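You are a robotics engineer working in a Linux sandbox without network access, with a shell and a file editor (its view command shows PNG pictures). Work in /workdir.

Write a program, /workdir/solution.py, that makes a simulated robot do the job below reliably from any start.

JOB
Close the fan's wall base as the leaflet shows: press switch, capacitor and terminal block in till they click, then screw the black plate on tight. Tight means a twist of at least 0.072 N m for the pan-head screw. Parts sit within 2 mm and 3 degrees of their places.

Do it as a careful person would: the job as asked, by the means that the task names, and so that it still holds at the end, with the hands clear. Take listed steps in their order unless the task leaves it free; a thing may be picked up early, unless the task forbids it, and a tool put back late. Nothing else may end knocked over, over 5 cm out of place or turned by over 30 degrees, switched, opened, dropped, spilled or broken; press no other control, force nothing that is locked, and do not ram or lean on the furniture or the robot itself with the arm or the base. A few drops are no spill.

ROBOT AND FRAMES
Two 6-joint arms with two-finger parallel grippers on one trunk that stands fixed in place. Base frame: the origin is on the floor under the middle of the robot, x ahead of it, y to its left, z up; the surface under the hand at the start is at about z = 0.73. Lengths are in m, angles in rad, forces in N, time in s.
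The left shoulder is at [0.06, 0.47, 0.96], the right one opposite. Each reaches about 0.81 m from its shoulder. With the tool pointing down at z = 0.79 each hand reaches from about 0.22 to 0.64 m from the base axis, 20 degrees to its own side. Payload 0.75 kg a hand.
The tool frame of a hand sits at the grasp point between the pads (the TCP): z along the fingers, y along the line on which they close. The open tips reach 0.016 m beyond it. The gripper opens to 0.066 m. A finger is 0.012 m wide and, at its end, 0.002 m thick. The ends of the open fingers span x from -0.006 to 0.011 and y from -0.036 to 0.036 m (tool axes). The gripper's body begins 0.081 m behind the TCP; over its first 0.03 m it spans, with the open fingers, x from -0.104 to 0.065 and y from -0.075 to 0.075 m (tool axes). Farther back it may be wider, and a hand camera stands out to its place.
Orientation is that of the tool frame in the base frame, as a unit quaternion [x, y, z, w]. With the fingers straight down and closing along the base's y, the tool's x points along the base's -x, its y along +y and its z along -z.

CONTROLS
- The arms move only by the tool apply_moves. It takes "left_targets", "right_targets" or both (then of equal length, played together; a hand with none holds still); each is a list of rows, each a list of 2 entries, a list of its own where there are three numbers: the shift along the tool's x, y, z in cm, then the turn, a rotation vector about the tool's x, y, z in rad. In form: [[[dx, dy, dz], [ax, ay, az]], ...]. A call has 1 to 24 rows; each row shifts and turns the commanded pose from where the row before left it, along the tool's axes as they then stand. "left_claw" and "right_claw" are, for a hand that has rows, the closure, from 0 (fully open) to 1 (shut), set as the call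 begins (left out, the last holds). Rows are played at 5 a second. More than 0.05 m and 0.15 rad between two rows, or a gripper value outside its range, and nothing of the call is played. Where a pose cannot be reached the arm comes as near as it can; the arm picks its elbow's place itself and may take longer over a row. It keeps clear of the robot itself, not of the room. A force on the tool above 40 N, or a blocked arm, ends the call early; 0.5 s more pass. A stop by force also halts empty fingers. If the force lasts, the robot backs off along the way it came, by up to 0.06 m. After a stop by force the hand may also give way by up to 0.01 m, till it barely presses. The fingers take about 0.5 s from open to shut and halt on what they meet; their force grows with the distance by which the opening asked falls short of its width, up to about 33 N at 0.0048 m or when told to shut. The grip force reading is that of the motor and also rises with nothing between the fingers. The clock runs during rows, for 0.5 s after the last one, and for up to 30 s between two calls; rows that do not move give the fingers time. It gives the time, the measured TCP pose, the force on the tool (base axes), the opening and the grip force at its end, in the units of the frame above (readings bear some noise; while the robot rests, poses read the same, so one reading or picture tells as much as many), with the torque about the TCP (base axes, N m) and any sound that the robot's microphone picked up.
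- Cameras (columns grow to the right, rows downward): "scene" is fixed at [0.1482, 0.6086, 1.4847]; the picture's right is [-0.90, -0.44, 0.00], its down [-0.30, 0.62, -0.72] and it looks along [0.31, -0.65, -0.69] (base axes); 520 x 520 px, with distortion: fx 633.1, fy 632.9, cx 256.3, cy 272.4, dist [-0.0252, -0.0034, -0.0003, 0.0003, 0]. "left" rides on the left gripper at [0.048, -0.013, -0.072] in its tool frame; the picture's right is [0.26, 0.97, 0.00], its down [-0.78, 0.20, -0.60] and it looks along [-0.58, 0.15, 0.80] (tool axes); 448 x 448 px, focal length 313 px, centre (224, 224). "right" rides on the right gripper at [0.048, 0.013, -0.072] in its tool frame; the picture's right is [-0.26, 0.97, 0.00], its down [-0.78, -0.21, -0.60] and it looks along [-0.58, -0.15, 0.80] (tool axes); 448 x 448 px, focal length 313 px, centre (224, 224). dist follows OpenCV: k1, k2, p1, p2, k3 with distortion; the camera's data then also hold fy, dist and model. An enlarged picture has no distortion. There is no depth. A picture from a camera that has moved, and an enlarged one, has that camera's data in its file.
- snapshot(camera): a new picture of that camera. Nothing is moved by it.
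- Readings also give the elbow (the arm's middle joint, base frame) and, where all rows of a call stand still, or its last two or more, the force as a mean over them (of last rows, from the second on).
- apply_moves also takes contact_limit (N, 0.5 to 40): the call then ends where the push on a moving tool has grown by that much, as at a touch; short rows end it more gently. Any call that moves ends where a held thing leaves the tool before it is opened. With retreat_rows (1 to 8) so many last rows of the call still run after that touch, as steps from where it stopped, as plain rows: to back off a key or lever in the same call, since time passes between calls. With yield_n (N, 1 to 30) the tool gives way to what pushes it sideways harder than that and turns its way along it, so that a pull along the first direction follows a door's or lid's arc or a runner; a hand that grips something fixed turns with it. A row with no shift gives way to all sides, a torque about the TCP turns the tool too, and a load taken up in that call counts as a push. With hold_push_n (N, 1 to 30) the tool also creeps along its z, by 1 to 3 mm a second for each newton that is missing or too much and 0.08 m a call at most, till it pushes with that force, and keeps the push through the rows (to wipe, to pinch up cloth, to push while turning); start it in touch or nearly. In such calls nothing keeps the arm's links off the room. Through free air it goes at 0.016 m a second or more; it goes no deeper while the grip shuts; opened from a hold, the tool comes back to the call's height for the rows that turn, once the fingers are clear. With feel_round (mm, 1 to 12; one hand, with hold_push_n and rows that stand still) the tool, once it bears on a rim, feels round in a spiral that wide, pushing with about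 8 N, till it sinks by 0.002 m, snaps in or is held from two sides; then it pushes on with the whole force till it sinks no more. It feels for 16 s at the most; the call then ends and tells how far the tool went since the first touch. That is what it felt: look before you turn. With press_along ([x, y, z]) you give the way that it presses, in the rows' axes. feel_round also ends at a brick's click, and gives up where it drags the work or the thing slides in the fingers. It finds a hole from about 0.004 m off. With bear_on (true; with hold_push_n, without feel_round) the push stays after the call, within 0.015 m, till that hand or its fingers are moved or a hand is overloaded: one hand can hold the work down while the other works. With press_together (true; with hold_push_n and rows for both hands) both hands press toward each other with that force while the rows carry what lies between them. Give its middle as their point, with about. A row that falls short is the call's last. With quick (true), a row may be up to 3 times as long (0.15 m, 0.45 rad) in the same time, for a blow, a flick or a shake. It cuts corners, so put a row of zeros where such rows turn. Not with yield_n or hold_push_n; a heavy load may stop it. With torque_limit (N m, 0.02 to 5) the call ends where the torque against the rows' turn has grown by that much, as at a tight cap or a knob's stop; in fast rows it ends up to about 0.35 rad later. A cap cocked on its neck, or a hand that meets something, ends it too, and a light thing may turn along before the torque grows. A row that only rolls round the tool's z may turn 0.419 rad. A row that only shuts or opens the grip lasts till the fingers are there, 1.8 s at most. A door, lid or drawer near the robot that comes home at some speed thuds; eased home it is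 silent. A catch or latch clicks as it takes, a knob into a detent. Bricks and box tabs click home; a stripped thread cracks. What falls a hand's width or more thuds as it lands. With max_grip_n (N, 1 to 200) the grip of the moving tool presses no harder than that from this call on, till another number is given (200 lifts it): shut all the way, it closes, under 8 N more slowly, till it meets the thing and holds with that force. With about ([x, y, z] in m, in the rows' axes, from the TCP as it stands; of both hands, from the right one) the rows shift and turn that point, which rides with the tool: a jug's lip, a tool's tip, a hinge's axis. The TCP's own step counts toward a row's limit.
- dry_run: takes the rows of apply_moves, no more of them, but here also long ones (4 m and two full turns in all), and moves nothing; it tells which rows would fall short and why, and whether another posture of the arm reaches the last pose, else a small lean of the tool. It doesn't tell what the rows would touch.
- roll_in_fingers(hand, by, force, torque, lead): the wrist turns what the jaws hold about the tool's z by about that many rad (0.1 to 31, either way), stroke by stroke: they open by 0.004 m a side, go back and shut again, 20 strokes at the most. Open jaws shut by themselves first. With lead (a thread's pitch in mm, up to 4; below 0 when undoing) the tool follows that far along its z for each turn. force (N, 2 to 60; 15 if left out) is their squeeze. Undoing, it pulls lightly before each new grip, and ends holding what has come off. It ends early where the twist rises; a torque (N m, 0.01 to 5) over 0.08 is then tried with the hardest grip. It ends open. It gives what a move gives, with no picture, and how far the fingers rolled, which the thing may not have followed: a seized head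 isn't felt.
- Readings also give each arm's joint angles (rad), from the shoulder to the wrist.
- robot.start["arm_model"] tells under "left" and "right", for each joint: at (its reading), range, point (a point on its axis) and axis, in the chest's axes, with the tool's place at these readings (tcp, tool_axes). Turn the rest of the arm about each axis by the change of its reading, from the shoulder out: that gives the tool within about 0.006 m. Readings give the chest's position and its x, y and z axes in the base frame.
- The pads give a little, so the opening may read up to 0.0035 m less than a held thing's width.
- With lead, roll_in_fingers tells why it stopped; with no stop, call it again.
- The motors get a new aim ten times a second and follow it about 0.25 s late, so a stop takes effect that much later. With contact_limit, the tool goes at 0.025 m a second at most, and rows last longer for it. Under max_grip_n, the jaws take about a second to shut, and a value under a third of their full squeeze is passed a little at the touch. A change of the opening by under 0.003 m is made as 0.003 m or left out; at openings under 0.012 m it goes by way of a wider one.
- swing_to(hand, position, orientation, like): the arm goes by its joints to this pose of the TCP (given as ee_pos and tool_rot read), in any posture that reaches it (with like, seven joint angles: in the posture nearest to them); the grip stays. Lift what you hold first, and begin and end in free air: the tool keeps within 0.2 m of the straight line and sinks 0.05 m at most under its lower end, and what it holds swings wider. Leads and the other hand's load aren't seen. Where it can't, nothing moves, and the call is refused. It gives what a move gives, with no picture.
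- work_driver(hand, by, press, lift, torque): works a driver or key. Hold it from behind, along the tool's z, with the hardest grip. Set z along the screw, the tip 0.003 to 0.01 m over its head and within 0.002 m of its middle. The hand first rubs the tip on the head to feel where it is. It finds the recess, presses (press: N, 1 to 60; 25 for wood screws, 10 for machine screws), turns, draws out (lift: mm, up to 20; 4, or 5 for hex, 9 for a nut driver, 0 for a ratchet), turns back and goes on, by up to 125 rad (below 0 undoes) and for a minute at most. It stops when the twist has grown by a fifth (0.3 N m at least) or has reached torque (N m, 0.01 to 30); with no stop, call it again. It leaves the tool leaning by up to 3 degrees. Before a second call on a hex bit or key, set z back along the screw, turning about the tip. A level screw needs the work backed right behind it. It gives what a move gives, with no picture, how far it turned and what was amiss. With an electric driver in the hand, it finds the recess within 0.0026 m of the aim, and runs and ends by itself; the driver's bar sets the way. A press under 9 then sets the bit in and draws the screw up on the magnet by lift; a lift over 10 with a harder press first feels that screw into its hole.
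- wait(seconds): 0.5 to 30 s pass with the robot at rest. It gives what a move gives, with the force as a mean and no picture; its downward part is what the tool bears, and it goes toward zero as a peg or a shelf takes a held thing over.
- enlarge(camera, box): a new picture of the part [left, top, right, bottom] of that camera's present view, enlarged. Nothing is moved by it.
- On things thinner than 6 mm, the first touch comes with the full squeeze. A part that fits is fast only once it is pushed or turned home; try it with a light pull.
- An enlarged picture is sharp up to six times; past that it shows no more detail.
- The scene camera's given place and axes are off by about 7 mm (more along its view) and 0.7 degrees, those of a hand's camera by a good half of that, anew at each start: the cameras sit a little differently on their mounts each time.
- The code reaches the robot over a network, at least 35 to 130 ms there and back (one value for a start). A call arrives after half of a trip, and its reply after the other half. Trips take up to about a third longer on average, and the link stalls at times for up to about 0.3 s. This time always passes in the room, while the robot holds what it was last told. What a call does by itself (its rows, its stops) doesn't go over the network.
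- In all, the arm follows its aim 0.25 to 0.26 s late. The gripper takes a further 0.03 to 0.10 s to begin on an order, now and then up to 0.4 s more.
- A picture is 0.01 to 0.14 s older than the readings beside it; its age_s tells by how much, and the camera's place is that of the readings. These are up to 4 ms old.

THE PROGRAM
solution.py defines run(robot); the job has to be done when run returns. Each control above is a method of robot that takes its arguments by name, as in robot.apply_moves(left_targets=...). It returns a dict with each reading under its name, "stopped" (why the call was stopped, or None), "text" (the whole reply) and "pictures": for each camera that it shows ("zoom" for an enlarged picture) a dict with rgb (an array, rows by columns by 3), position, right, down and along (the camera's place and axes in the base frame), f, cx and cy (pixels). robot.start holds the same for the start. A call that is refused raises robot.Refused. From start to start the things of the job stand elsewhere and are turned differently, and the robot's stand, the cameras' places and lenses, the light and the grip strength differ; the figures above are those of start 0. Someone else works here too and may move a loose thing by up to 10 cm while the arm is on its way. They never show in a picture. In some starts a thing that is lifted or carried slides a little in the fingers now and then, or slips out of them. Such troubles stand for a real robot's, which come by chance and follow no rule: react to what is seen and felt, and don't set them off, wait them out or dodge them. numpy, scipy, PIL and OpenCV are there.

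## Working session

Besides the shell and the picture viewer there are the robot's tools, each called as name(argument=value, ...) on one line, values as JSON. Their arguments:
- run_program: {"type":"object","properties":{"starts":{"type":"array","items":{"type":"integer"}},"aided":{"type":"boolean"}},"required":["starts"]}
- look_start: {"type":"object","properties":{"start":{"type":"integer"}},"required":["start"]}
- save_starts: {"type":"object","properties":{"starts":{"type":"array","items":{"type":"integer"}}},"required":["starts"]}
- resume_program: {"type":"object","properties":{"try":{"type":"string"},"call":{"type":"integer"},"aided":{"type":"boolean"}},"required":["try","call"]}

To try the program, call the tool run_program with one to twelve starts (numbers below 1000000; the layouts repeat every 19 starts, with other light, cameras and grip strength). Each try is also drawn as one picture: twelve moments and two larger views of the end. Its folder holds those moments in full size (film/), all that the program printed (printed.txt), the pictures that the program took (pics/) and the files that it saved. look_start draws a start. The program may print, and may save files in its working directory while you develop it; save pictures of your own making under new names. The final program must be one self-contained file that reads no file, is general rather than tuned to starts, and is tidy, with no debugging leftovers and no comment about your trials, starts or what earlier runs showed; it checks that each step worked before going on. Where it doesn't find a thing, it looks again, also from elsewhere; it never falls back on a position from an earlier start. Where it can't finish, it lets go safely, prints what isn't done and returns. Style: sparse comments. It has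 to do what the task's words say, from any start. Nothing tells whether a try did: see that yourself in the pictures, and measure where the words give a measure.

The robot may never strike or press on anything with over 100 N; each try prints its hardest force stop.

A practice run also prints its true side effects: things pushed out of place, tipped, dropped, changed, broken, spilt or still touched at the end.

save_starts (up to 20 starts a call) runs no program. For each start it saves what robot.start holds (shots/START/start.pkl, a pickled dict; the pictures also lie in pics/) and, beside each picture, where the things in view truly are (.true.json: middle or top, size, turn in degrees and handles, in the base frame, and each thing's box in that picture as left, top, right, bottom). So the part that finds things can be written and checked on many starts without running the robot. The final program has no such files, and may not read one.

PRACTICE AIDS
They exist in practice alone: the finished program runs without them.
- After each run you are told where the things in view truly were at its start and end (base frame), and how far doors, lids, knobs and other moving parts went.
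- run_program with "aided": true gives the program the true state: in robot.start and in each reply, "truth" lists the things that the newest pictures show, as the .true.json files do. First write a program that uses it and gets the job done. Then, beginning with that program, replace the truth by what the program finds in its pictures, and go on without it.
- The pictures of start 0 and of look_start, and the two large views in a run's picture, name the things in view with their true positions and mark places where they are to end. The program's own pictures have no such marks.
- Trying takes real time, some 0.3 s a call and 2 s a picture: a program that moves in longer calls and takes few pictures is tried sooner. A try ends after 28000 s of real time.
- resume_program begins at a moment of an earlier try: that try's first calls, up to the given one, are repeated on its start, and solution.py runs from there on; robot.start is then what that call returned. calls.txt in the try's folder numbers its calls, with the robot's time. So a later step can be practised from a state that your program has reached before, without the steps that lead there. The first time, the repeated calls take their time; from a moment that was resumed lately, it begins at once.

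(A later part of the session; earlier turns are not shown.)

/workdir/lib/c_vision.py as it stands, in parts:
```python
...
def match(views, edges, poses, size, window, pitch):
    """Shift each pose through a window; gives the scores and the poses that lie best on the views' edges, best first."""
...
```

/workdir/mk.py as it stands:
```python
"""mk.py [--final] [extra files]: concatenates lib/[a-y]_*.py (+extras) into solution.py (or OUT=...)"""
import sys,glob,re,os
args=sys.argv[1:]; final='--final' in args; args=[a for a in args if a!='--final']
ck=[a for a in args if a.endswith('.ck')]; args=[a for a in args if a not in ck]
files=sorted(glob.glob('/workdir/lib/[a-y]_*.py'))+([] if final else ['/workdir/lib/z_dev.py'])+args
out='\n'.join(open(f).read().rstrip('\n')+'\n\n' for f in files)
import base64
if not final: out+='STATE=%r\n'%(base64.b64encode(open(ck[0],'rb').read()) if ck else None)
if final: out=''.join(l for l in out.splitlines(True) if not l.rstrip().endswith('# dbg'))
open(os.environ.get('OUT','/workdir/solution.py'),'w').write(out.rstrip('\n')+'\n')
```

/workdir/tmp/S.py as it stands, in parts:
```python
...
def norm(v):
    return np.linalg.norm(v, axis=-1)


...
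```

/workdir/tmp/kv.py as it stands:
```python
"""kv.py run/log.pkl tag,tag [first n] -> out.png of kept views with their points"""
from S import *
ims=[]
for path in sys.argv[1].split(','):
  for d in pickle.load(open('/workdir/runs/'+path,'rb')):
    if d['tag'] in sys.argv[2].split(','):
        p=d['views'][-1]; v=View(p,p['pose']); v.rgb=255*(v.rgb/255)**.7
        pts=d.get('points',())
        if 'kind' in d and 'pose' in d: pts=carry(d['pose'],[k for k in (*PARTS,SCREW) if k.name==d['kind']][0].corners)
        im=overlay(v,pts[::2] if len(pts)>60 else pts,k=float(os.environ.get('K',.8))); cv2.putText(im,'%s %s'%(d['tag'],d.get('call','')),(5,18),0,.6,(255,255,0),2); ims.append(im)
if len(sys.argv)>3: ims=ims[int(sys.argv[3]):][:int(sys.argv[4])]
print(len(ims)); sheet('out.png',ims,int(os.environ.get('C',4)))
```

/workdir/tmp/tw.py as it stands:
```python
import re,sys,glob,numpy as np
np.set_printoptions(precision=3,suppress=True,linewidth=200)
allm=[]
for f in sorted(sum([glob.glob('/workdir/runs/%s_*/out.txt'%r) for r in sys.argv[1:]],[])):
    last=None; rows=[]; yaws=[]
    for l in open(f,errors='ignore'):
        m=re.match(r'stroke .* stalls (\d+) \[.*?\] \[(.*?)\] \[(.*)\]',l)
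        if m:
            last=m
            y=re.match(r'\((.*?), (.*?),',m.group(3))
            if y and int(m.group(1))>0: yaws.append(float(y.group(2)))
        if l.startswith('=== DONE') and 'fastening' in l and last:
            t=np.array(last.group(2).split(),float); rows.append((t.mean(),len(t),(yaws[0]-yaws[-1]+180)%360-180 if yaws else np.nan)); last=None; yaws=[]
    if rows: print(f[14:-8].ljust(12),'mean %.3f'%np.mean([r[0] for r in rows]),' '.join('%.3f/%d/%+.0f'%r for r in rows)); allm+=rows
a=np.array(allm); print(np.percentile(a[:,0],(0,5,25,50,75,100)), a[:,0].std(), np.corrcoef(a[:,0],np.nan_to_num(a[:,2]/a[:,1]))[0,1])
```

```bash
cd /workdir; for d in runs/060_*; do echo $d $(grep -ac "=== DONE" $d/out.txt) $(grep -a "^twists" $d/out.txt | grep -o "0\.[0-9]\{3\}" | tr '\n' ' '); done; python tmp/tw.py 060; for s in 24 31; do echo "--- $s"; grep -av "^register\|^hole\|^notice" runs/060_start$s/out.txt | grep -a -B24 -A14 "TROUBLE.*dragged" | cut -c1-200; done
```

```text
runs/060_start19 12 0.148 0.119 0.106 0.093
runs/060_start21 12 0.123 0.123 0.156 0.134
runs/060_start22 12 0.081 0.103 0.117 0.147
runs/060_start23 12 0.153 0.150 0.128 0.111
runs/060_start24 12 0.122 0.124 0.117 0.088
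runs/060_start25 12 0.056 0.120 0.132 0.112
runs/060_start27 12 0.133 0.103 0.134 0.081
runs/060_start28 12 0.087 0.106 0.110 0.109
runs/060_start31 12 0.135 0.114 0.127
runs/060_start34 12 0.129 0.120 0.129 0.138
runs/060_start36 12 0.117 0.118 0.139 0.097
runs/060_start37 12 0.115 0.108 0.120 0.109
060_start19  mean 0.090 0.110/5/+7 0.093/7/+38 0.092/5/+7 0.066/5/+7
060_start21  mean 0.109 0.110/5/+9 0.104/5/+8 0.126/5/+9 0.098/5/+8
060_start22  mean 0.096 0.073/4/+8 0.094/5/+14 0.096/5/+6 0.120/5/+7
060_start23  mean 0.109 0.116/5/+6 0.132/5/+8 0.095/4/+6 0.092/5/+6
060_start24  mean 0.090 0.094/5/+7 0.090/5/+21 0.100/5/+7 0.076/5/+8
060_start25  mean 0.085 0.040/9/+10 0.108/5/+8 0.102/5/+8 0.090/5/+7
060_start27  mean 0.099 0.125/4/+6 0.087/6/+25 0.115/4/+5 0.070/5/+6
060_start28  mean 0.088 0.066/5/+6 0.092/5/+8 0.104/5/+7 0.088/5/+7
060_start31  mean 0.099 0.108/4/+5 0.088/5/+8 0.090/5/+7 0.112/5/+7
060_start34  mean 0.111 0.110/5/+8 0.105/6/+23 0.098/5/+8 0.132/5/+7
060_start36  mean 0.097 0.095/4/+6 0.102/5/+9 0.112/4/+6 0.078/5/+6
060_start37  mean 0.091 0.102/5/+6 0.078/5/+6 0.098/5/+8 0.086/5/+6
[0.04  0.067 0.089 0.097 0.108 0.132] 0.017713383126582563 -0.005533443236352844
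--- 24
settle 7 off 0.7
   at [-0.66  1.17  5.04]
   grip 7.4 [1.5  2.59 4.82]
head [-0.08  3.86 -1.04] share 0.88 lean 0
stroke 5.70 height 3.95 like -0.11 stalls 0 [-0.82  6.54] [] [(0.791, 86.0, 0)]
settle 3 off 0.7
   at [0.04 1.17 4.15]
   grip 7.4 [-0.29  1.01  4.01]
head [ 0.7   0.38 -0.74] share 0.85 lean 1
stroke 5.70 height 3.20 like 0.01 stalls 0 [-0.13  6.92] [] [(0.79, 122.0, 0)]
settle 3 off 0.3
   at [-0.18  0.54  3.31]
   grip 7.8 [ 1.61 -0.13  3.12]
head [ 1.1   0.42 -0.86] share 0.85 lean 0
stroke 5.70 height 2.34 like -0.13 stalls 0 [0.96 7.35] [] [(0.79, 158.0, 0)]
settle 2 off 0.3
   at [-0.4   0.34  2.81]
   grip 7.6 [-0.5   0.08  2.93]
head [-0.28  0.61 -0.69] share 1.00 lean 0
stroke 1.14 height 1.65 like -0.04 stalls 0 [0.68 7.97] [] [(0.789, -174.0, 0)]
settle 2 off 0.6
   at [-0.03 -0.33  2.54]
   grip 7.4 [-0.88 -0.38  2.41]
head [-0.46  0.28  0.1 ] share 1.00 lean 0
TROUBLE fastening screw 1 : the housing is being dragged along call 683 
head [1.25 0.16 2.06] share 1.00 lean 0
head [1.29 0.82 0.46] share 0.98 lean 0
settle 1 off 0.7
floor left 0.851 head over it 2.008 1.646 2.85
settle 2 off 0.6
head [-0.11 -0.65 -0.2 ] share 0.95 lean 0
stroke 5.70 height 1.81 like 0.00 stalls 0 [-0.12 -0.65] [] [(0.789, 122.0, 0)]
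settle 4 off 0.7
   at [-0.31  0.4   3.42]
   grip 7.8 [-0.56  0.36  2.64]
head [-0.31  1.11 -0.26] share 0.95 lean 0
stroke 1.14 height 1.55 like 0.19 stalls 0 [-0.44  0.46] [] [(0.788, 155.0, 0)]
settle 1 off 0.4
   at [-0.24 -0.69  2.27]
--- 31
stroke 5.70 height 4.41 like -0.00 stalls 0 [-6.57  0.14] [] [(0.791, 78.0, 0)]
settle 2 off 0.6
   at [-0.16  0.03  4.89]
   grip 7.5 [-0.52  0.15  4.34]
head [-0.87 -0.34 -0.7 ] share 0.98 lean 0
stroke 5.70 height 3.71 like 0.04 stalls 0 [-7.42 -0.2 ] [] [(0.79, 113.0, 0)]
settle 2 off 0.6
   at [-1.1  -0.68  3.98]
   grip 7.5 [-1.42 -1.04  5.15]
head [-0.11 -0.33 -0.55] share 0.97 lean 0
stroke 5.70 height 3.16 like -0.10 stalls 0 [-7.53 -0.53] [] [(0.789, 146.0, 0)]
settle 2 off 0.6
   at [-0.34 -0.24  3.95]
   grip 7.3 [-0.83  0.07  4.38]
head [ 0.18  0.21 -0.7 ] share 0.98 lean 0
stroke 5.70 height 2.46 like -0.05 stalls 0 [-7.36 -0.32] [] [(0.789, -178.0, 0)]
settle 8 off 3.4
   not there
head [-0.04 -0.16  0.06] share 0.97 lean 0
stroke 5.70 height 2.53 like 0.00 stalls 0 [-7.4  -0.48] [] [(0.789, -178.0, 0)]
settle 8 off 1.8
   at [-1.3  -1.41  1.86]
   grip 7.8 [-1.04 -2.38  0.9 ]
head [-1.3  -1.51 -1.02] share 0.97 lean 0
TROUBLE fastening screw 4 : the housing is being dragged along call 1574 
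head [-0.41 -0.25  1.57] share 1.00 lean 0
head [-0.47 -1.26 -0.5 ] share 0.98 lean 0
settle 3 off 0.7
floor right 0.785 head over it 1.111 0.043 2.843
settle 8 off 1.7
head [-0.29 -0.13  0.24] share 0.98 lean 0
stroke 2.36 height 1.35 like 0.00 stalls 0 [-0.29 -0.14] [] [(0.788, -143.0, 0)]
settle 8 off 1.5
   at [ 1.59 -0.65  2.31]
   grip 7.8 [ 0.8  -0.39  2.25]
head [ 0.4  -0.31 -0.57] share 0.92 lean 0
stroke 2.36 height 0.78 like 0.28 stalls 0 [ 0.11 -0.45] [] [(0.788, 82.0, 0)]
settle 6 off 0.7
   at [0.45 0.39 0.88]
```

```bash
cd /workdir; grep -a "^twists" runs/060_start31/out.txt; for s in 24 31; do echo "--- $s"; grep -av "^register\|^hole\|^notice" runs/060_start$s/out.txt | grep -a -B52 "TROUBLE.*dragged" | head -32 | cut -c1-200; grep -a "=== DONE" runs/060_start$s/out.txt | cut -c1-130 | sed -n 7,11p; done
```

```text
twists {(-43, 92): np.float64(0.135), (43, 92): np.float64(0.11), (-22, -98): np.float64(0.11499999999999999), (22, -98): np.float64(0.12714285714285717)}
--- 24
plan screw direct -0.15 chosen 0.48 here 1.00 last 1.00 lean 17 [0.5  0.3  0.74 0.58 1.6  1.97]
pregrasp [-0.34 -0.06  0.03] share 0.90
settle 1 off 0.6
alight -0.3 [-0.2  -0.21 -0.28]
grip 7.8 of 9.0 [-0.38  0.28 -0.42]
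bring slack 0.53 ends 0.0 rest 34.1
settle 1 off 1.1
locate screw [501.42 300.03 742.44] [0.63 0.75 0.21] share 0.72 likeness 1.42 sure inf <screw 3mm tilt 78>
grounded 0.13 -0.338
plan screw direct 0.96 chosen 0.96 here 1.00 last 1.00 lean 38 None
pregrasp [-0.61 -0.17  0.12] share 0.76
settle 2 off 0.4
alight 2.1 [ 0.06 -0.44  2.04]
grip 7.8 of 9.0 [ 1.37 -1.12  1.56]
bring slack 0.41 ends 2.4 rest 26.5
settle 0 off 0.9
side [-3.37 -0.25 12.36] believed [-0.54 -0.28 12.22] [-0.04 -0.05  1.  ] share 0.74
settle 1 off 0.3
   dip from [0.13 0.23 1.77] aside [0. 0. 0.]
   descend [ 4.47  2.88  1.89  0.69 -0.01] [-0.03  0.33] [ 3.2 -3.4  0.2]
   descend [4.79 2.29 0.7  0.71 0.7 ] [ 1.03 -0.21] [1.6 0.8 4.6]
   dip [ 0.9   0.12 -6.81]
head [3.03 1.55 3.32] share 0.98 lean 0
settle 2 off 0.4
floor left 1.26 head over it 4.459 1.619 2.85
settle 3 off 0.4
head [-0.73  2.67  0.53] share 0.94 lean 0
stroke 5.70 height 4.99 like 0.00 stalls 0 [-0.73  2.67] [] [(0.792, 52.0, 0)]
settle 7 off 0.7
   at [-0.66  1.17  5.04]
   grip 7.4 [1.5  2.59 4.82]
head [-0.08  3.86 -1.04] share 0.88 lean 0
=== DONE 6 laying the plate on cpu 2 rss 200 plate [422, 31, 796] y-93 t0; block [426, 91, 763] y86 t0; capacitor [423, 37, 772] y
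=== DONE 7 fastening screw 1 cpu 9 rss 223 plate [422, 39, 796] y-94 t0; block [426, 100, 763] y85 t0; capacitor [422, 45, 772] y-
=== DONE 8 fastening screw 2 cpu 9 rss 235 plate [422, 40, 796] y-94 t0; block [425, 100, 763] y86 t0; capacitor [422, 46, 772] y-
=== DONE 9 fastening screw 3 cpu 8 rss 235 plate [422, 36, 796] y-93 t0; block [425, 97, 763] y86 t0; capacitor [422, 42, 772] y-9
=== DONE 10 fastening screw 4 cpu 7 rss 235 plate [421, 39, 796] y-93 t0; block [424, 100, 763] y87 t0; capacitor [421, 45, 772] y
--- 31
bring slack 0.27 ends 2.6 rest 13.5
settle 0 off 1.1
side [-1.89  1.82 10.56] believed [-0.79  0.09 12.49] [-0.04 -0.01  1.  ] share 0.63
settle 3 off 0.6
   dip from [ 0.18 -0.57  2.03] aside [0. 0. 0.]
   descend [4.73 1.15 0.43] [0.07 0.01] [-5.5  5.9  3.8]
   descend [5.23 1.48 1.1  0.  ] [0.15 0.12] [-7.5  7.9  3. ]
   dip [ 0.21  0.13 -7.5 ]
head [ 1.86 -3.68  3.14] share 0.95 lean 0
settle 2 off 0.9
floor right 0.441 head over it 5.095 0.028 2.828
settle 8 off 3.7
head [-4.88  0.35 -3.45] share 0.65 lean 0
stroke 5.70 height 1.65 like 0.00 stalls 0 [-4.88  0.35] [] [(0.792, 105.0, 0)]
settle 3 off 0.8
   at [-1.14 -0.01  3.21]
   grip 7.8 [-1.96  1.57  4.41]
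head [-2.78 -0.34  3.62] share 0.98 lean 0
stroke 2.36 height 5.27 like 0.03 stalls 0 [-7.66  0.01] [] [(0.792, 178.0, 0)]
settle 5 off 0.7
   at [0.56 0.23 5.37]
   grip 7.7 [1.07 0.07 6.07]
head [ 1.64  0.26 -0.13] share 0.93 lean 0
stroke 5.70 height 5.14 like 0.07 stalls 0 [-6.02  0.25] [] [(0.791, 43.0, 0)]
settle 6 off 0.9
   at [-0.71 -0.29  6.23]
   grip 7.4 [-1.68 -0.93  6.16]
head [-0.55 -0.11 -0.73] share 0.98 lean 0
stroke 5.70 height 4.41 like -0.00 stalls 0 [-6.57  0.14] [] [(0.791, 78.0, 0)]
settle 2 off 0.6
   at [-0.16  0.03  4.89]
   grip 7.5 [-0.52  0.15  4.34]
=== DONE 6 laying the plate on cpu 2 rss 206 plate [424, 35, 796] y-91 t0; block [425, 95, 763] y179 t0; capacitor [424, 41, 772] 
=== DONE 7 fastening screw 1 cpu 7 rss 239 plate [424, 34, 796] y-91 t0; block [425, 95, 763] y179 t0; capacitor [424, 41, 772] y8
=== DONE 8 fastening screw 2 cpu 7 rss 239 plate [424, 35, 796] y-91 t0; block [425, 95, 763] y179 t0; capacitor [424, 41, 772] y8
=== DONE 9 fastening screw 3 cpu 5 rss 239 plate [425, 31, 796] y-91 t0; block [425, 91, 763] y179 t0; capacitor [425, 37, 772] y8
=== DONE 10 fastening screw 4 cpu 19 rss 239 plate [419, 30, 796] y-91 t0; block [421, 90, 763] y179 t0; capacitor [419, 36, 772] 
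```

```bash
cd /workdir; grep -av "^register\|^hole\|^notice" runs/060_start25/out.txt | sed -n '/STEP 7 /,/DONE 7 /p' | grep -av "^settle\|^head" | cut -c1-200 | tail -75
```

```text
   grip 7.8 [-0.35  0.52  4.31]
stroke 5.70 height 4.35 like -0.03 stalls 0 [-0.36 -0.29] [] [(0.791, -166.0, 0)]
   at [-0.12  0.7   4.81]
   grip 7.5 [0.05 0.73 4.42]
stroke 5.70 height 3.34 like -0.00 stalls 0 [-0.08  0.15] [] [(0.79, -133.0, 0)]
   at [-0.37  0.84  3.63]
   grip 7.3 [0.03 1.36 3.82]
stroke 5.70 height 2.62 like 0.12 stalls 0 [1.   0.86] [] [(0.79, -96.0, 0)]
   at [-0.    0.39  2.93]
   grip 7.5 [-0.    0.68  3.84]
stroke 1.14 height 2.47 like -0.13 stalls 0 [1.33 2.54] [] [(0.789, -59.0, 0)]
   at [-0.98 -0.04  2.87]
   grip 7.5 [-1.18 -0.4   3.06]
stroke 5.70 height 1.71 like 0.16 stalls 0 [0.31 2.1 ] [] [(0.789, -123.0, 0)]
   at [-0.08  0.65  3.13]
   grip 7.5 [-0.87  0.46  2.83]
stroke 1.14 height 1.45 like 0.03 stalls 0 [0.33 3.09] [] [(0.788, -91.0, 0)]
   at [ 0.16 -0.58  2.16]
   grip 7.3 [ 0.58 -0.88  2.14]
stroke 1.14 height 1.51 like 0.20 stalls 0 [0.78 3.09] [] [(0.788, -156.0, 0)]
   at [-1.23 -0.33  2.2 ]
   grip 7.5 [-0.84 -0.46  2.62]
stroke 1.14 height 1.37 like 0.14 stalls 0 [0.78 3.32] [] [(0.788, 139.0, 0)]
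   at [-0.84 -0.13  2.2 ]
   grip 7.5 [-0.82 -0.53  2.51]
stroke 1.14 height 1.42 like 0.15 stalls 0 [0.42 3.72] [] [(0.788, 74.0, 0)]
   at [-0.17 -0.45  2.46]
   grip 7.1 [-0.37 -0.98  2.45]
stroke 1.14 height 1.30 like 0.16 stalls 0 [0.38 3.82] [] [(0.787, 9.0, 0)]
   at [-0.93 -0.05  1.96]
   grip 7.5 [-0.13 -1.11  2.  ]
stroke 1.14 height 1.11 like 0.14 stalls 0 [0.28 3.99] [] [(0.787, -56.0, 0)]
   at [-0.61 -0.56  2.  ]
   grip 7.8 [-0.99 -0.96  2.43]
stroke 1.14 height 0.82 like 0.10 stalls 0 [-0.69  3.95] [] [(0.787, -120.0, 0)]
   at [-0.73 -0.64  1.8 ]
   grip 7.3 [ 0.11 -0.98  1.81]
stroke 1.14 height 0.88 like 0.23 stalls 0 [-0.27  3.81] [] [(0.787, 176.0, 0)]
   at [-0.5  -0.81  1.9 ]
   grip 7.8 [-0.11 -0.59  1.99]
stroke 1.14 height 0.78 like 0.23 stalls 0 [0.15 3.9 ] [] [(0.787, 150.0, 0)]
   at [-0.7  -0.08  1.09]
   grip 7.3 [-1.52 -0.01  1.34]
stroke 1.14 height 0.71 like 0.93 stalls 1 [0.25 4.19] [] [(0.787, 148.0, 0)]
   at [-0.4   0.01  1.42]
   grip 7.3 [-0.86 -0.98  1.67]
stroke 0.79 height 0.57 like 0.51 stalls 2 [-0.2   4.01] [] [(0.787, 148.0, 0)]
   at [-1.86 -0.4   1.45]
   grip 7.5 [-1.58  0.29  1.47]
stroke 0.79 height 0.88 like 0.94 stalls 3 [0.04 4.84] [0.01] [(0.787, 146.0, 0)]
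   at [-1.68 -0.86  1.52]
   grip 7.5 [-0.89 -0.69  1.82]
stroke 0.79 height 0.83 like 0.97 stalls 4 [-0.05  4.78] [0.01 0.03] [(0.787, 145.0, 0)]
   at [-1.67 -1.56  1.68]
   grip 7.3 [-1.1  -0.52  1.69]
stroke 0.79 height 0.76 like 0.95 stalls 5 [-0.09  4.95] [0.01 0.03 0.06] [(0.787, 144.0, 0)]
   at [-2.18 -1.6   1.69]
   grip 7.3 [-1.02 -0.49  1.86]
stroke 0.79 height 0.69 like 0.98 stalls 6 [-0.27  4.74] [0.01 0.03 0.06 0.05] [(0.787, 142.0, 0)]
   at [-1.78 -0.98  1.55]
   grip 7.3 [-1.04 -0.3   1.49]
stroke 0.79 height 0.65 like 0.98 stalls 7 [-0.23  4.98] [0.01 0.03 0.06 0.05 0.04] [(0.787, 141.0, 0)]
   at [-1.5  -1.12  1.78]
   grip 7.3 [-0.44 -0.62  1.94]
stroke 0.79 height 0.76 like 0.98 stalls 8 [-0.32  4.98] [0.01 0.03 0.06 0.05 0.04 0.06] [(0.787, 140.0, 0)]
   at [-1.51 -1.16  1.47]
   grip 7.5 [-1.1  -0.56  1.39]
stroke 0.79 height 0.71 like 0.97 stalls 9 [-0.07  5.22] [0.01 0.03 0.06 0.05 0.04 0.06 0.01] [(0.787, 139.0, 0)]
   at [-1.3  -1.25  1.24]
   grip 7.5 [-1.22 -0.83  1.3 ]
stroke 0.79 height 0.58 like 0.97 stalls 10 [-0.11  4.92] [0.01 0.03 0.06 0.05 0.04 0.06 0.01 0.05] [(0.787, 138.0, 0)]
   at [-1.29 -0.59  1.41]
   grip 7.5 [-1.38 -0.79  1.41]
stroke 0.79 height 0.43 like 0.98 stalls 11 [-0.35  4.65] [0.01 0.03 0.06 0.05 0.04 0.06 0.01 0.05 0.05] [(0.787, 138.0, 0)]
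=== DONE 7 fastening screw 1 cpu 9 rss 221 plate [408, 30, 796] y-94 t0; block [412, 90, 763] y85 t0; capacitor [408, 36, 772] y86 t0; block [404, -18, 771] y86 t0; screw [489, 174, 742] y-1 t78; scre
```

```bash
cd /workdir; cat runs/060_*/out.txt | grep -a "^head" | python -c "
import sys,re,numpy as np
R=[(float(m.group(2)),*np.array(m.group(1).split(),float),float(m.group(3))) for l in sys.stdin for m in [re.match(r'head \[(.*?)\] share (\S+) lean (\S+)',l)] if m]
R=np.array(R); print(len(R), 'leaning',(R[:,4]>10).sum())
for a,b in ((0,.5),(.5,.62),(.62,.7),(.7,.75),(.75,.8),(.8,.85),(.85,1.01)):
    m=(R[:,0]>=a)&(R[:,0]<b); print(a,b,m.sum(), np.round(np.linalg.norm(R[m,1:4],axis=1),1)[:24] if m.sum()<40 else '')
"; for s in 22 24 25; do echo "--- $s"; grep -av "^register\|^hole\|^notice\|^settle" runs/060_start$s/out.txt | grep -a -B17 -A8 "TROUBLE.*cannot be seen" | cut -c1-200; done
```

```text
1022 leaning 5
0 0.5 20 [4.  4.  3.  3.1 5.8 7.4 6.1 6.3 3.4 8.2 5.4 4.4 5.8 3.8 5.4 7.1 4.2 4.3
 7.7 4.8]
0.5 0.62 4 [5.5 5.3 6.1 7.1]
0.62 0.7 1 [6.]
0.7 0.75 5 [1.2 1.3 0.6 1.1 1.5]
0.75 0.8 2 [0.6 0.9]
0.8 0.85 14 [0.8 0.7 0.9 1.1 0.8 4.2 0.3 3.8 0.7 1.  1.  0.9 0.5 0.8]
0.85 1.01 976 
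--- 22
   descend [4.13 2.38 0.67 0.68 0.69] [ 0.79 -0.41] [-1.7  1.5  3.8]
   dip [ 1.04 -0.23 -6.81]
head [ 3.19 -1.33  3.99] share 0.92 lean 0
floor left 1.025 head over it 5.363 1.598 2.85
head [ 2.7 -3.   0. ] share 0.00 lean 0
stroke 5.70 height 5.36 like 0.00 stalls 0 [0. 0.] [] [(0.792, 71.0, 0)]
   at [0.04 1.08 5.84]
   grip 0.0 [-1.35 11.54 -0.99]
head [-3.   2.7  0. ] share 0.00 lean 0
stroke 5.70 height 5.36 like 0.00 stalls 0 [0. 0.] [] [(0.792, 6.0, 0)]
   at [-0.11  0.99  5.34]
   grip 0.0 [-1.45  8.53 -0.87]
head [-3.  0.  0.] share 0.00 lean 0
stroke 5.70 height 5.36 like 0.00 stalls 0 [0. 0.] [] [(0.792, 6.0, 0)]
   at [-0.15  0.23  5.63]
   grip 0.0 [-2.2   3.85 -0.45]
head [ 3.  -0.6  0. ] share 0.00 lean 0
TROUBLE fastening screw 1 : a screw's head cannot be seen call 656 
head [ 0.15 -1.08  5.26] share 0.97 lean 0
head [ 0.35 -0.91  3.79] share 0.97 lean 0
floor left 1.081 head over it 5.108 1.617 2.85
head [-0.09 -0.41  0.19] share 0.88 lean 0
stroke 5.70 height 5.30 like 0.00 stalls 0 [-0.09 -0.41] [] [(0.792, 6.0, 0)]
   at [-0.14  0.33  6.01]
   grip 7.1 [-0.38  0.43  5.15]
head [-0.22  0.06 -0.84] share 0.82 lean 0
--- 24
checkpoint s08 call 842 time 1354.0
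=== STEP 8 fastening screw 2 call 842 time 1354.0
locate screw [626.48 273.48 734.29] [-0.28  0.94  0.19] share 0.71 likeness 1.35 sure inf <screw 5mm tilt 78>
grounded 0.926 0.492
plan screw direct 0.67 chosen 0.67 here 0.99 last 1.00 lean 33 None
pregrasp [-0.21 -0.49  0.39] share 0.69
alight 2.4 [0.98 0.21 2.32]
grip 7.8 of 9.0 [ 2.56 -0.4   2.42]
bring slack 0.52 ends 0.7 rest 28.7
side [-0.4  -0.45 11.14] believed [ 0.67 -0.48 12.02] [ 0.01 -0.02  1.  ] share 0.75
   dip from [-0.51 -0.19  1.73] aside [0. 0. 0.]
   descend [ 4.43  1.85 -0.75] [-0.3  -0.39] [-8.1  2.7  3.3]
   descend [4.05 2.49 2.28 2.21] [ 1.03 -0.2 ] [-8.5  4.   3.2]
   dip [ 0.17  0.59 -5.1 ]
head [-2.76 -4.47  5.22] share 0.30 lean 0
head [-4.02 -3.3   1.74] share 0.51 lean 0
head [-2.95 -5.37  0.51] share 0.38 lean 0
TROUBLE fastening screw 2 : a screw's head cannot be seen call 904 
head [-4.43 -4.48 -0.79] share 0.28 lean 0
head [-2.69  1.75  1.17] share 0.33 lean 0
head [-3.74 -5.47 -4.84] share 0.32 lean 0
locate screw [467.57 122.71 793.79] [-0.47 -0.33  0.82] share 0.75 likeness 1.54 sure inf <screw 4mm tilt 41>
grounded 39.121 -3.933
plan screw direct 0.99 chosen 0.99 here 1.00 last 1.00 lean 20 None
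pregrasp [-0.12  1.03 -0.38] share 0.76
alight -0.7 [-0.58 -0.2  -0.65]
--- 25
grounded 2.583 -1.473
plan screw direct 0.17 chosen 0.17 here 1.00 last 0.99 lean 33 None
pregrasp [ 1.95 -0.24 -0.73] share 0.84
alight 0.5 [-0.09 -0.15  0.41]
grip 7.8 of 9.0 [-0.21 -0.3   0.39]
bring slack 0.31 ends 1.8 rest 15.6
side [ 3.13 -0.55  7.17] believed [-0.02 -0.6  10.8 ] [ 0.   -0.04  1.  ] share 0.65
   dip from [-0.2   0.34  1.  ] aside [0. 0. 0.]
   descend [ 3.7  -0.92] [-1.11  0.22] [-2.6  9.   2.9]
   descend [3.88 3.39 3.35] [ 1.07 -1.06] [-2.8  8.4  2.6]
  [1407 apply_moves t=2366] the left tool went since the first touch: [-0.0025, 0.0023, -0.0049]
felt [ 4.2 -7.1  8.8] gap 7.8
   felt to [-2.63  1.4  -8.32]
   dip [-0.83 -0.21 -8.05]
head [-3.92  1.56  1.3 ] share 0.28 lean 0
head [-2.28  3.41 -3.37] share 0.53 lean 0
head [-3.75  3.    3.68] share 0.53 lean 0
TROUBLE fastening screw 4 : a screw's head cannot be seen call 1428 
head [-2.2   1.18  2.86] share 0.82 lean 21
head [-3.39  3.09  3.47] share 0.32 lean 0
head [-1.79  3.19  0.87] share 0.42 lean 0
head [-2.79  3.3   3.17] share 0.46 lean 0
TROUBLE fastening screw 4 : a screw's head cannot be seen call 1451 
head [-1.7   1.74  2.76] share 0.90 lean 21
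head [-3.37  3.8   5.02] share 0.30 lean 0
head [-0.14  3.1   0.01] share 1.00 lean 18
floor right 1.147 head over it 1.165 0.08 2.85
head [ 1.18 -0.1   3.99] share 0.41 lean 0
stroke 2.36 height 1.16 like 0.00 stalls 0 [0. 0.] [] [(0.792, -172.0, 19)]
   at [0.88 0.8  2.17]
   grip 7.8 [ 2.92 -1.32  1.63]
```

```bash
cd /workdir; grep -a "=== DONE [67]" runs/060_start22/out.txt | cut -c1-200; grep -av "^hole\|^notice" runs/060_start22/out.txt | grep -a -B24 -A6 "TROUBLE.*cannot be seen" | cut -c1-200;  grep -av "^register\|^hole\|^notice\|^settle" runs/060_start25/out.txt | grep -a -A30 "TROUBLE.*call 1451" | cut -c1-200; cd tmp; K=.5 C=6 python kv.py 060_start22/log07.pkl head,in 0 12; cp out.png o1.png; OUT=/workdir/tmp/S.py python ../mk.py; python t71.py 060_start25/log10.pkl 0 16
```

```text
=== DONE 6 laying the plate on cpu 2 rss 205 plate [394, 39, 796] y-92 t0; block [397, 100, 763] y87 t0; capacitor [394, 46, 772] y87 t0; block [392, -8, 771] y-93 t0; screw [563, 146, 733] y26 t78; s
=== DONE 7 fastening screw 1 cpu 8 rss 218 plate [409, 24, 796] y-94 t0; block [413, 84, 763] y86 t0; capacitor [409, 30, 772] y86 t0; block [406, -24, 771] y-94 t0; screw [563, 146, 733] y26 t78; scr
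   dip from [ 0.25 -0.01  2.26] aside [0. 0. 0.]
   descend [ 4.96  3.45  1.32 -0.67] [0.25 0.18] [-0.6  1.5  2.3]
   descend [4.13 2.38 0.67 0.68 0.69] [ 0.79 -0.41] [-1.7  1.5  3.8]
   dip [ 1.04 -0.23 -6.81]
head [ 3.19 -1.33  3.99] share 0.92 lean 0
settle 1 off 0.4
floor left 1.025 head over it 5.363 1.598 2.85
settle 3 off 0.3
head [ 2.7 -3.   0. ] share 0.00 lean 0
stroke 5.70 height 5.36 like 0.00 stalls 0 [0. 0.] [] [(0.792, 71.0, 0)]
settle 3 off 0.6
   at [0.04 1.08 5.84]
   grip 0.0 [-1.35 11.54 -0.99]
head [-3.   2.7  0. ] share 0.00 lean 0
stroke 5.70 height 5.36 like 0.00 stalls 0 [0. 0.] [] [(0.792, 6.0, 0)]
settle 2 off 0.6
   at [-0.11  0.99  5.34]
   grip 0.0 [-1.45  8.53 -0.87]
head [-3.  0.  0.] share 0.00 lean 0
stroke 5.70 height 5.36 like 0.00 stalls 0 [0. 0.] [] [(0.792, 6.0, 0)]
settle 5 off 0.4
   at [-0.15  0.23  5.63]
   grip 0.0 [-2.2   3.85 -0.45]
head [ 3.  -0.6  0. ] share 0.00 lean 0
TROUBLE fastening screw 1 : a screw's head cannot be seen call 656 
register left 0 unsure 4.9 share 0.83 odd 7.4
register left 0 unsure 18.4 share 0.78 odd 2.0
register left 0 unsure 1.2 share 0.75 odd 1.4
head [ 0.15 -1.08  5.26] share 0.97 lean 0
head [ 0.35 -0.91  3.79] share 0.97 lean 0
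settle 3 off 0.5
TROUBLE fastening screw 4 : a screw's head cannot be seen call 1451 
head [-1.7   1.74  2.76] share 0.90 lean 21
head [-3.37  3.8   5.02] share 0.30 lean 0
head [-0.14  3.1   0.01] share 1.00 lean 18
floor right 1.147 head over it 1.165 0.08 2.85
head [ 1.18 -0.1   3.99] share 0.41 lean 0
stroke 2.36 height 1.16 like 0.00 stalls 0 [0. 0.] [] [(0.792, -172.0, 19)]
   at [0.88 0.8  2.17]
   grip 7.8 [ 2.92 -1.32  1.63]
head [ 0.76 -0.66  4.22] share 0.45 lean 0
stroke 2.36 height 1.16 like 0.00 stalls 0 [0. 0.] [] [(0.792, 90.0, 14)]
   at [0.44 0.22 1.89]
   grip 7.8 [ 2.22 -0.6   3.26]
head [ 1.34 -1.25  3.45] share 0.92 lean 0
stroke 2.36 height 4.62 like 0.00 stalls 0 [ 1.33 -1.25] [] [(0.792, -96.0, 0)]
   at [0.39 0.11 4.89]
   grip 7.5 [ 0.23 -0.1   5.25]
head [0.57 0.49 0.27] share 0.97 lean 0
stroke 5.70 height 4.89 like 0.08 stalls 0 [ 1.91 -0.77] [] [(0.791, 132.0, 0)]
   at [-0.72 -0.87  5.05]
   grip 7.5 [-0.58 -1.01  4.46]
head [ 0.02 -0.11 -0.81] share 0.93 lean 0
stroke 5.70 height 4.07 like -0.01 stalls 0 [ 1.93 -0.88] [] [(0.791, 167.0, 0)]
   at [-0.87 -0.38  3.98]
   grip 7.8 [-0.2  -0.8   3.01]
head [ 0.18 -0.27 -0.58] share 0.97 lean 0
stroke 5.70 height 3.49 like 0.02 stalls 0 [ 2.11 -1.15] [] [(0.79, -158.0, 0)]
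   at [-0.83 -0.67  3.79]
   grip 7.5 [-0.46 -1.12  3.48]
head [ 0.19 -0.47 -1.03] share 0.95 lean 0
stroke 5.70 height 2.47 like 0.02 stalls 0 [ 2.31 -1.62] [] [(0.789, -123.0, 0)]
12
1424 up 0.30 0.50 [-4.6  2.8  4.6] lean 0.37 0.50 [-3.68  0.63  0.5 ] [-0.15 -0.27  0.95] 0.1 0.1
1426 up 0.23 0.24 [-1.74  4.09 -4.39] lean 0.33 0.28 [-4.39  0.64  3.04] [-0.   -0.28  0.96] 0.1 0.1
1428 up 0.42 0.21 [0.06 3.49 1.52] lean 0.52 0.22 [-0.6   1.92 -1.76] [-0.15 -0.25  0.96] 0.1 0.1
1440 up 0.55 0.47 [-3.71  3.16  6.33] lean 0.85 0.49 [-4.1   3.58  2.32] [-0.23  0.27  0.93] 0.1 0.1
1447 up 0.32 0.48 [-4.37  4.47  6.64] lean 0.40 0.50 [-2.43  2.24  2.53] [ 0.18 -0.26  0.95] 0.1 0.1
1449 up 0.37 0.32 [-1.09  3.96 -0.44] lean 0.42 0.34 [-0.82  3.44  0.07] [ 0.25 -0.17  0.95] 0.1 0.1
1451 up 0.33 0.33 [-4.52  0.71 -1.75] lean 0.42 0.37 [-3.26  0.57 -0.42] [ 0.16 -0.28  0.94] 0.1 0.1
1463 up 0.52 0.47 [-4.25  4.03 -1.27] lean 0.83 0.48 [-4.17  3.9   2.76] [-0.24  0.27  0.93] 0.1 0.1
1470 up 0.28 0.49 [-3.14  3.95  5.29] lean 0.38 0.50 [-1.39  0.91 -0.24] [-0.01 -0.32  0.95] 0.1 0.1
1472 up 0.30 0.26 [-0.83  4.14 -0.25] lean 0.42 0.30 [-1.13  2.31  0.7 ] [ 0.16 -0.27  0.95] 0.1 0.1
1491 up 0.48 0.45 [ 4.95  0.57 -0.61] lean 0.95 0.55 [3.4  0.65 2.47] [0.17 0.26 0.95] 0.1 0.1
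1500 up 0.48 0.48 [ 6.28  0.91 -2.45] lean 0.92 0.54 [ 2.73 -0.37  3.53] [0.17 0.17 0.97] 0.1 0.1
1506 up 0.92 0.48 [ 1.36 -1.01  3.37] lean 0.58 0.43 [ 5.99  0.34 -3.47] [ 0.15 -0.25  0.96] 0.1 0.1
1512 up 0.97 0.48 [1.98 1.05 3.51] lean 0.62 0.44 [2.38 1.22 4.96] [0.26 0.14 0.95] 0.1 0.1
1522 up 0.93 0.52 [1.64 0.41 2.65] lean 0.60 0.44 [2.25 0.65 4.53] [0.26 0.14 0.96] 0.1 0.1
1534 up 0.97 0.52 [1.51 0.05 2.13] lean 0.58 0.44 [-1.48 -1.5  -3.61] [ 0.13 -0.22  0.97] 0.1 0.1
```

View /workdir/tmp/o1.png

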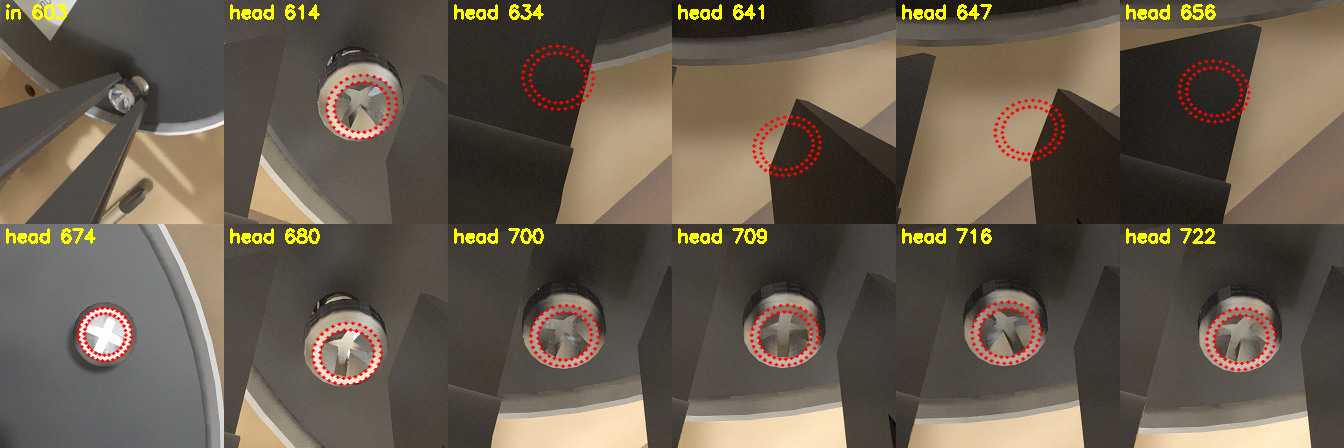

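View /workdir/tmp/out.png

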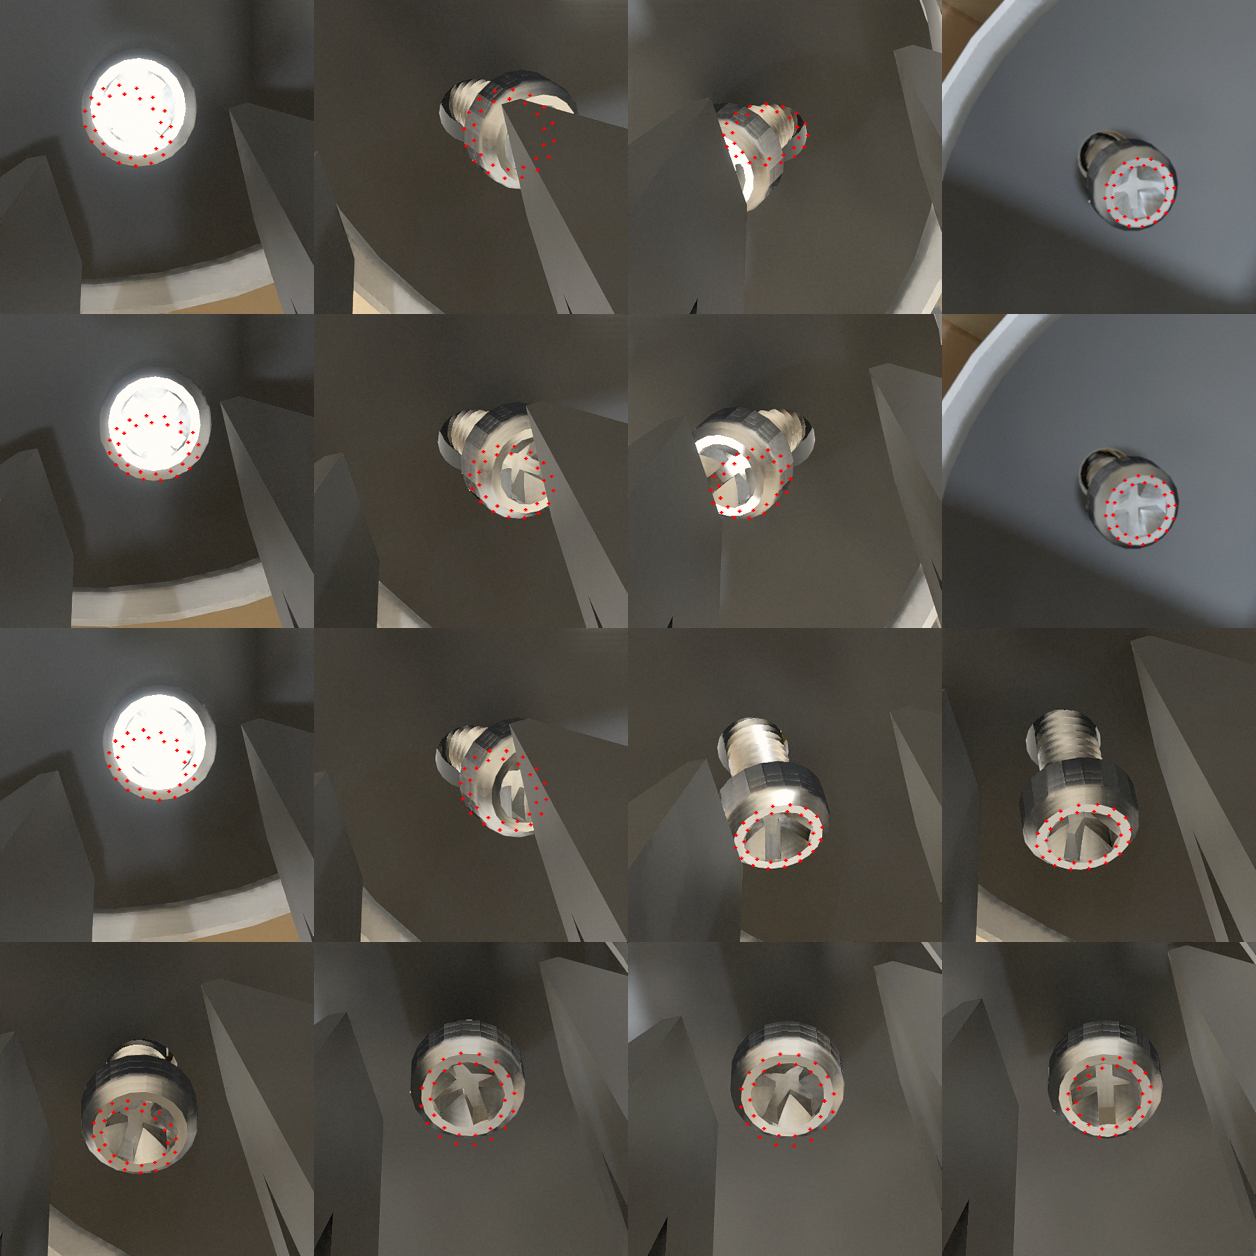

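```bash
cd /workdir; sed -n 612,636p runs/060_start22/calls.txt; grep -a "=== DONE [67]" runs/060_start22/out.txt | cut -c100-420; cat > solution.py <<'E'
import numpy as np
def show(r):
    print(r["time"], r["left_ee_pos"], r["left_tool_rot"], r["left_joint angles"], r["left_contact_force"], r["left_ft_torque"], r["left_finger_gap"])
def truth(robot):
    print([(t["name"][-8:], t["centre"], t["yaw"]) for t in robot.snapshot(camera="scene").get("truth", []) if "centre" in t and any(k in t["name"] for k in ("plate", "board", "screw"))])
def run(robot):
    show(robot.start); truth(robot); robot.snapshot(camera="left")
    for i in range(4):
        r = robot.apply_moves(left_targets=[[[0, 0, 0], [0, 0, -0.34]]] * 4); show(r)
        print([l for l in r["text"].splitlines() if not l.startswith(("left_", "right_", "chest", "time", "truth"))])
        truth(robot); robot.snapshot(camera="left")
E
```

```text
612 987.0 s apply_moves
613 988.6 s apply_moves
614 988.7 s enlarge
615 990.4 s apply_moves
616 992.0 s apply_moves
617 993.4 s apply_moves
618 994.6 s apply_moves
619 995.8 s apply_moves
620 997.2 s apply_moves
621 998.6 s apply_moves
622 1000.0 s apply_moves
623 1001.4 s apply_moves
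624 1002.8 s apply_moves
625 1004.0 s apply_moves
626 1005.1 s apply_moves
627 1006.3 s apply_moves
628 1007.5 s apply_moves
629 1008.7 s apply_moves
630 1009.9 s apply_moves
631 1011.1 s apply_moves
632 1012.3 s apply_moves
633 1016.5 s apply_moves
634 1016.6 s enlarge
635 1017.8 s wait
636 1019.6 s apply_moves
7 t0; capacitor [394, 46, 772] y87 t0; block [392, -8, 771] y-93 t0; screw [563, 146, 733] y26 t78; screw [432, 347, 742] y-70 t78; screw [312, 197, 742] y-157 t78; screw [272, 14, 733] y-73 t78; housing [394, 29, 769] y-93 t0
0; capacitor [409, 30, 772] y86 t0; block [406, -24, 771] y-94 t0; screw [563, 146, 733] y26 t78; screw [449, 331, 742] y-70 t78; screw [372, 119, 787] y53 t0; screw [272, 14, 733] y-73 t78; housing [408, 13, 769] y-94 t0; leaflet [720, -123, 863] y-91 t0
```

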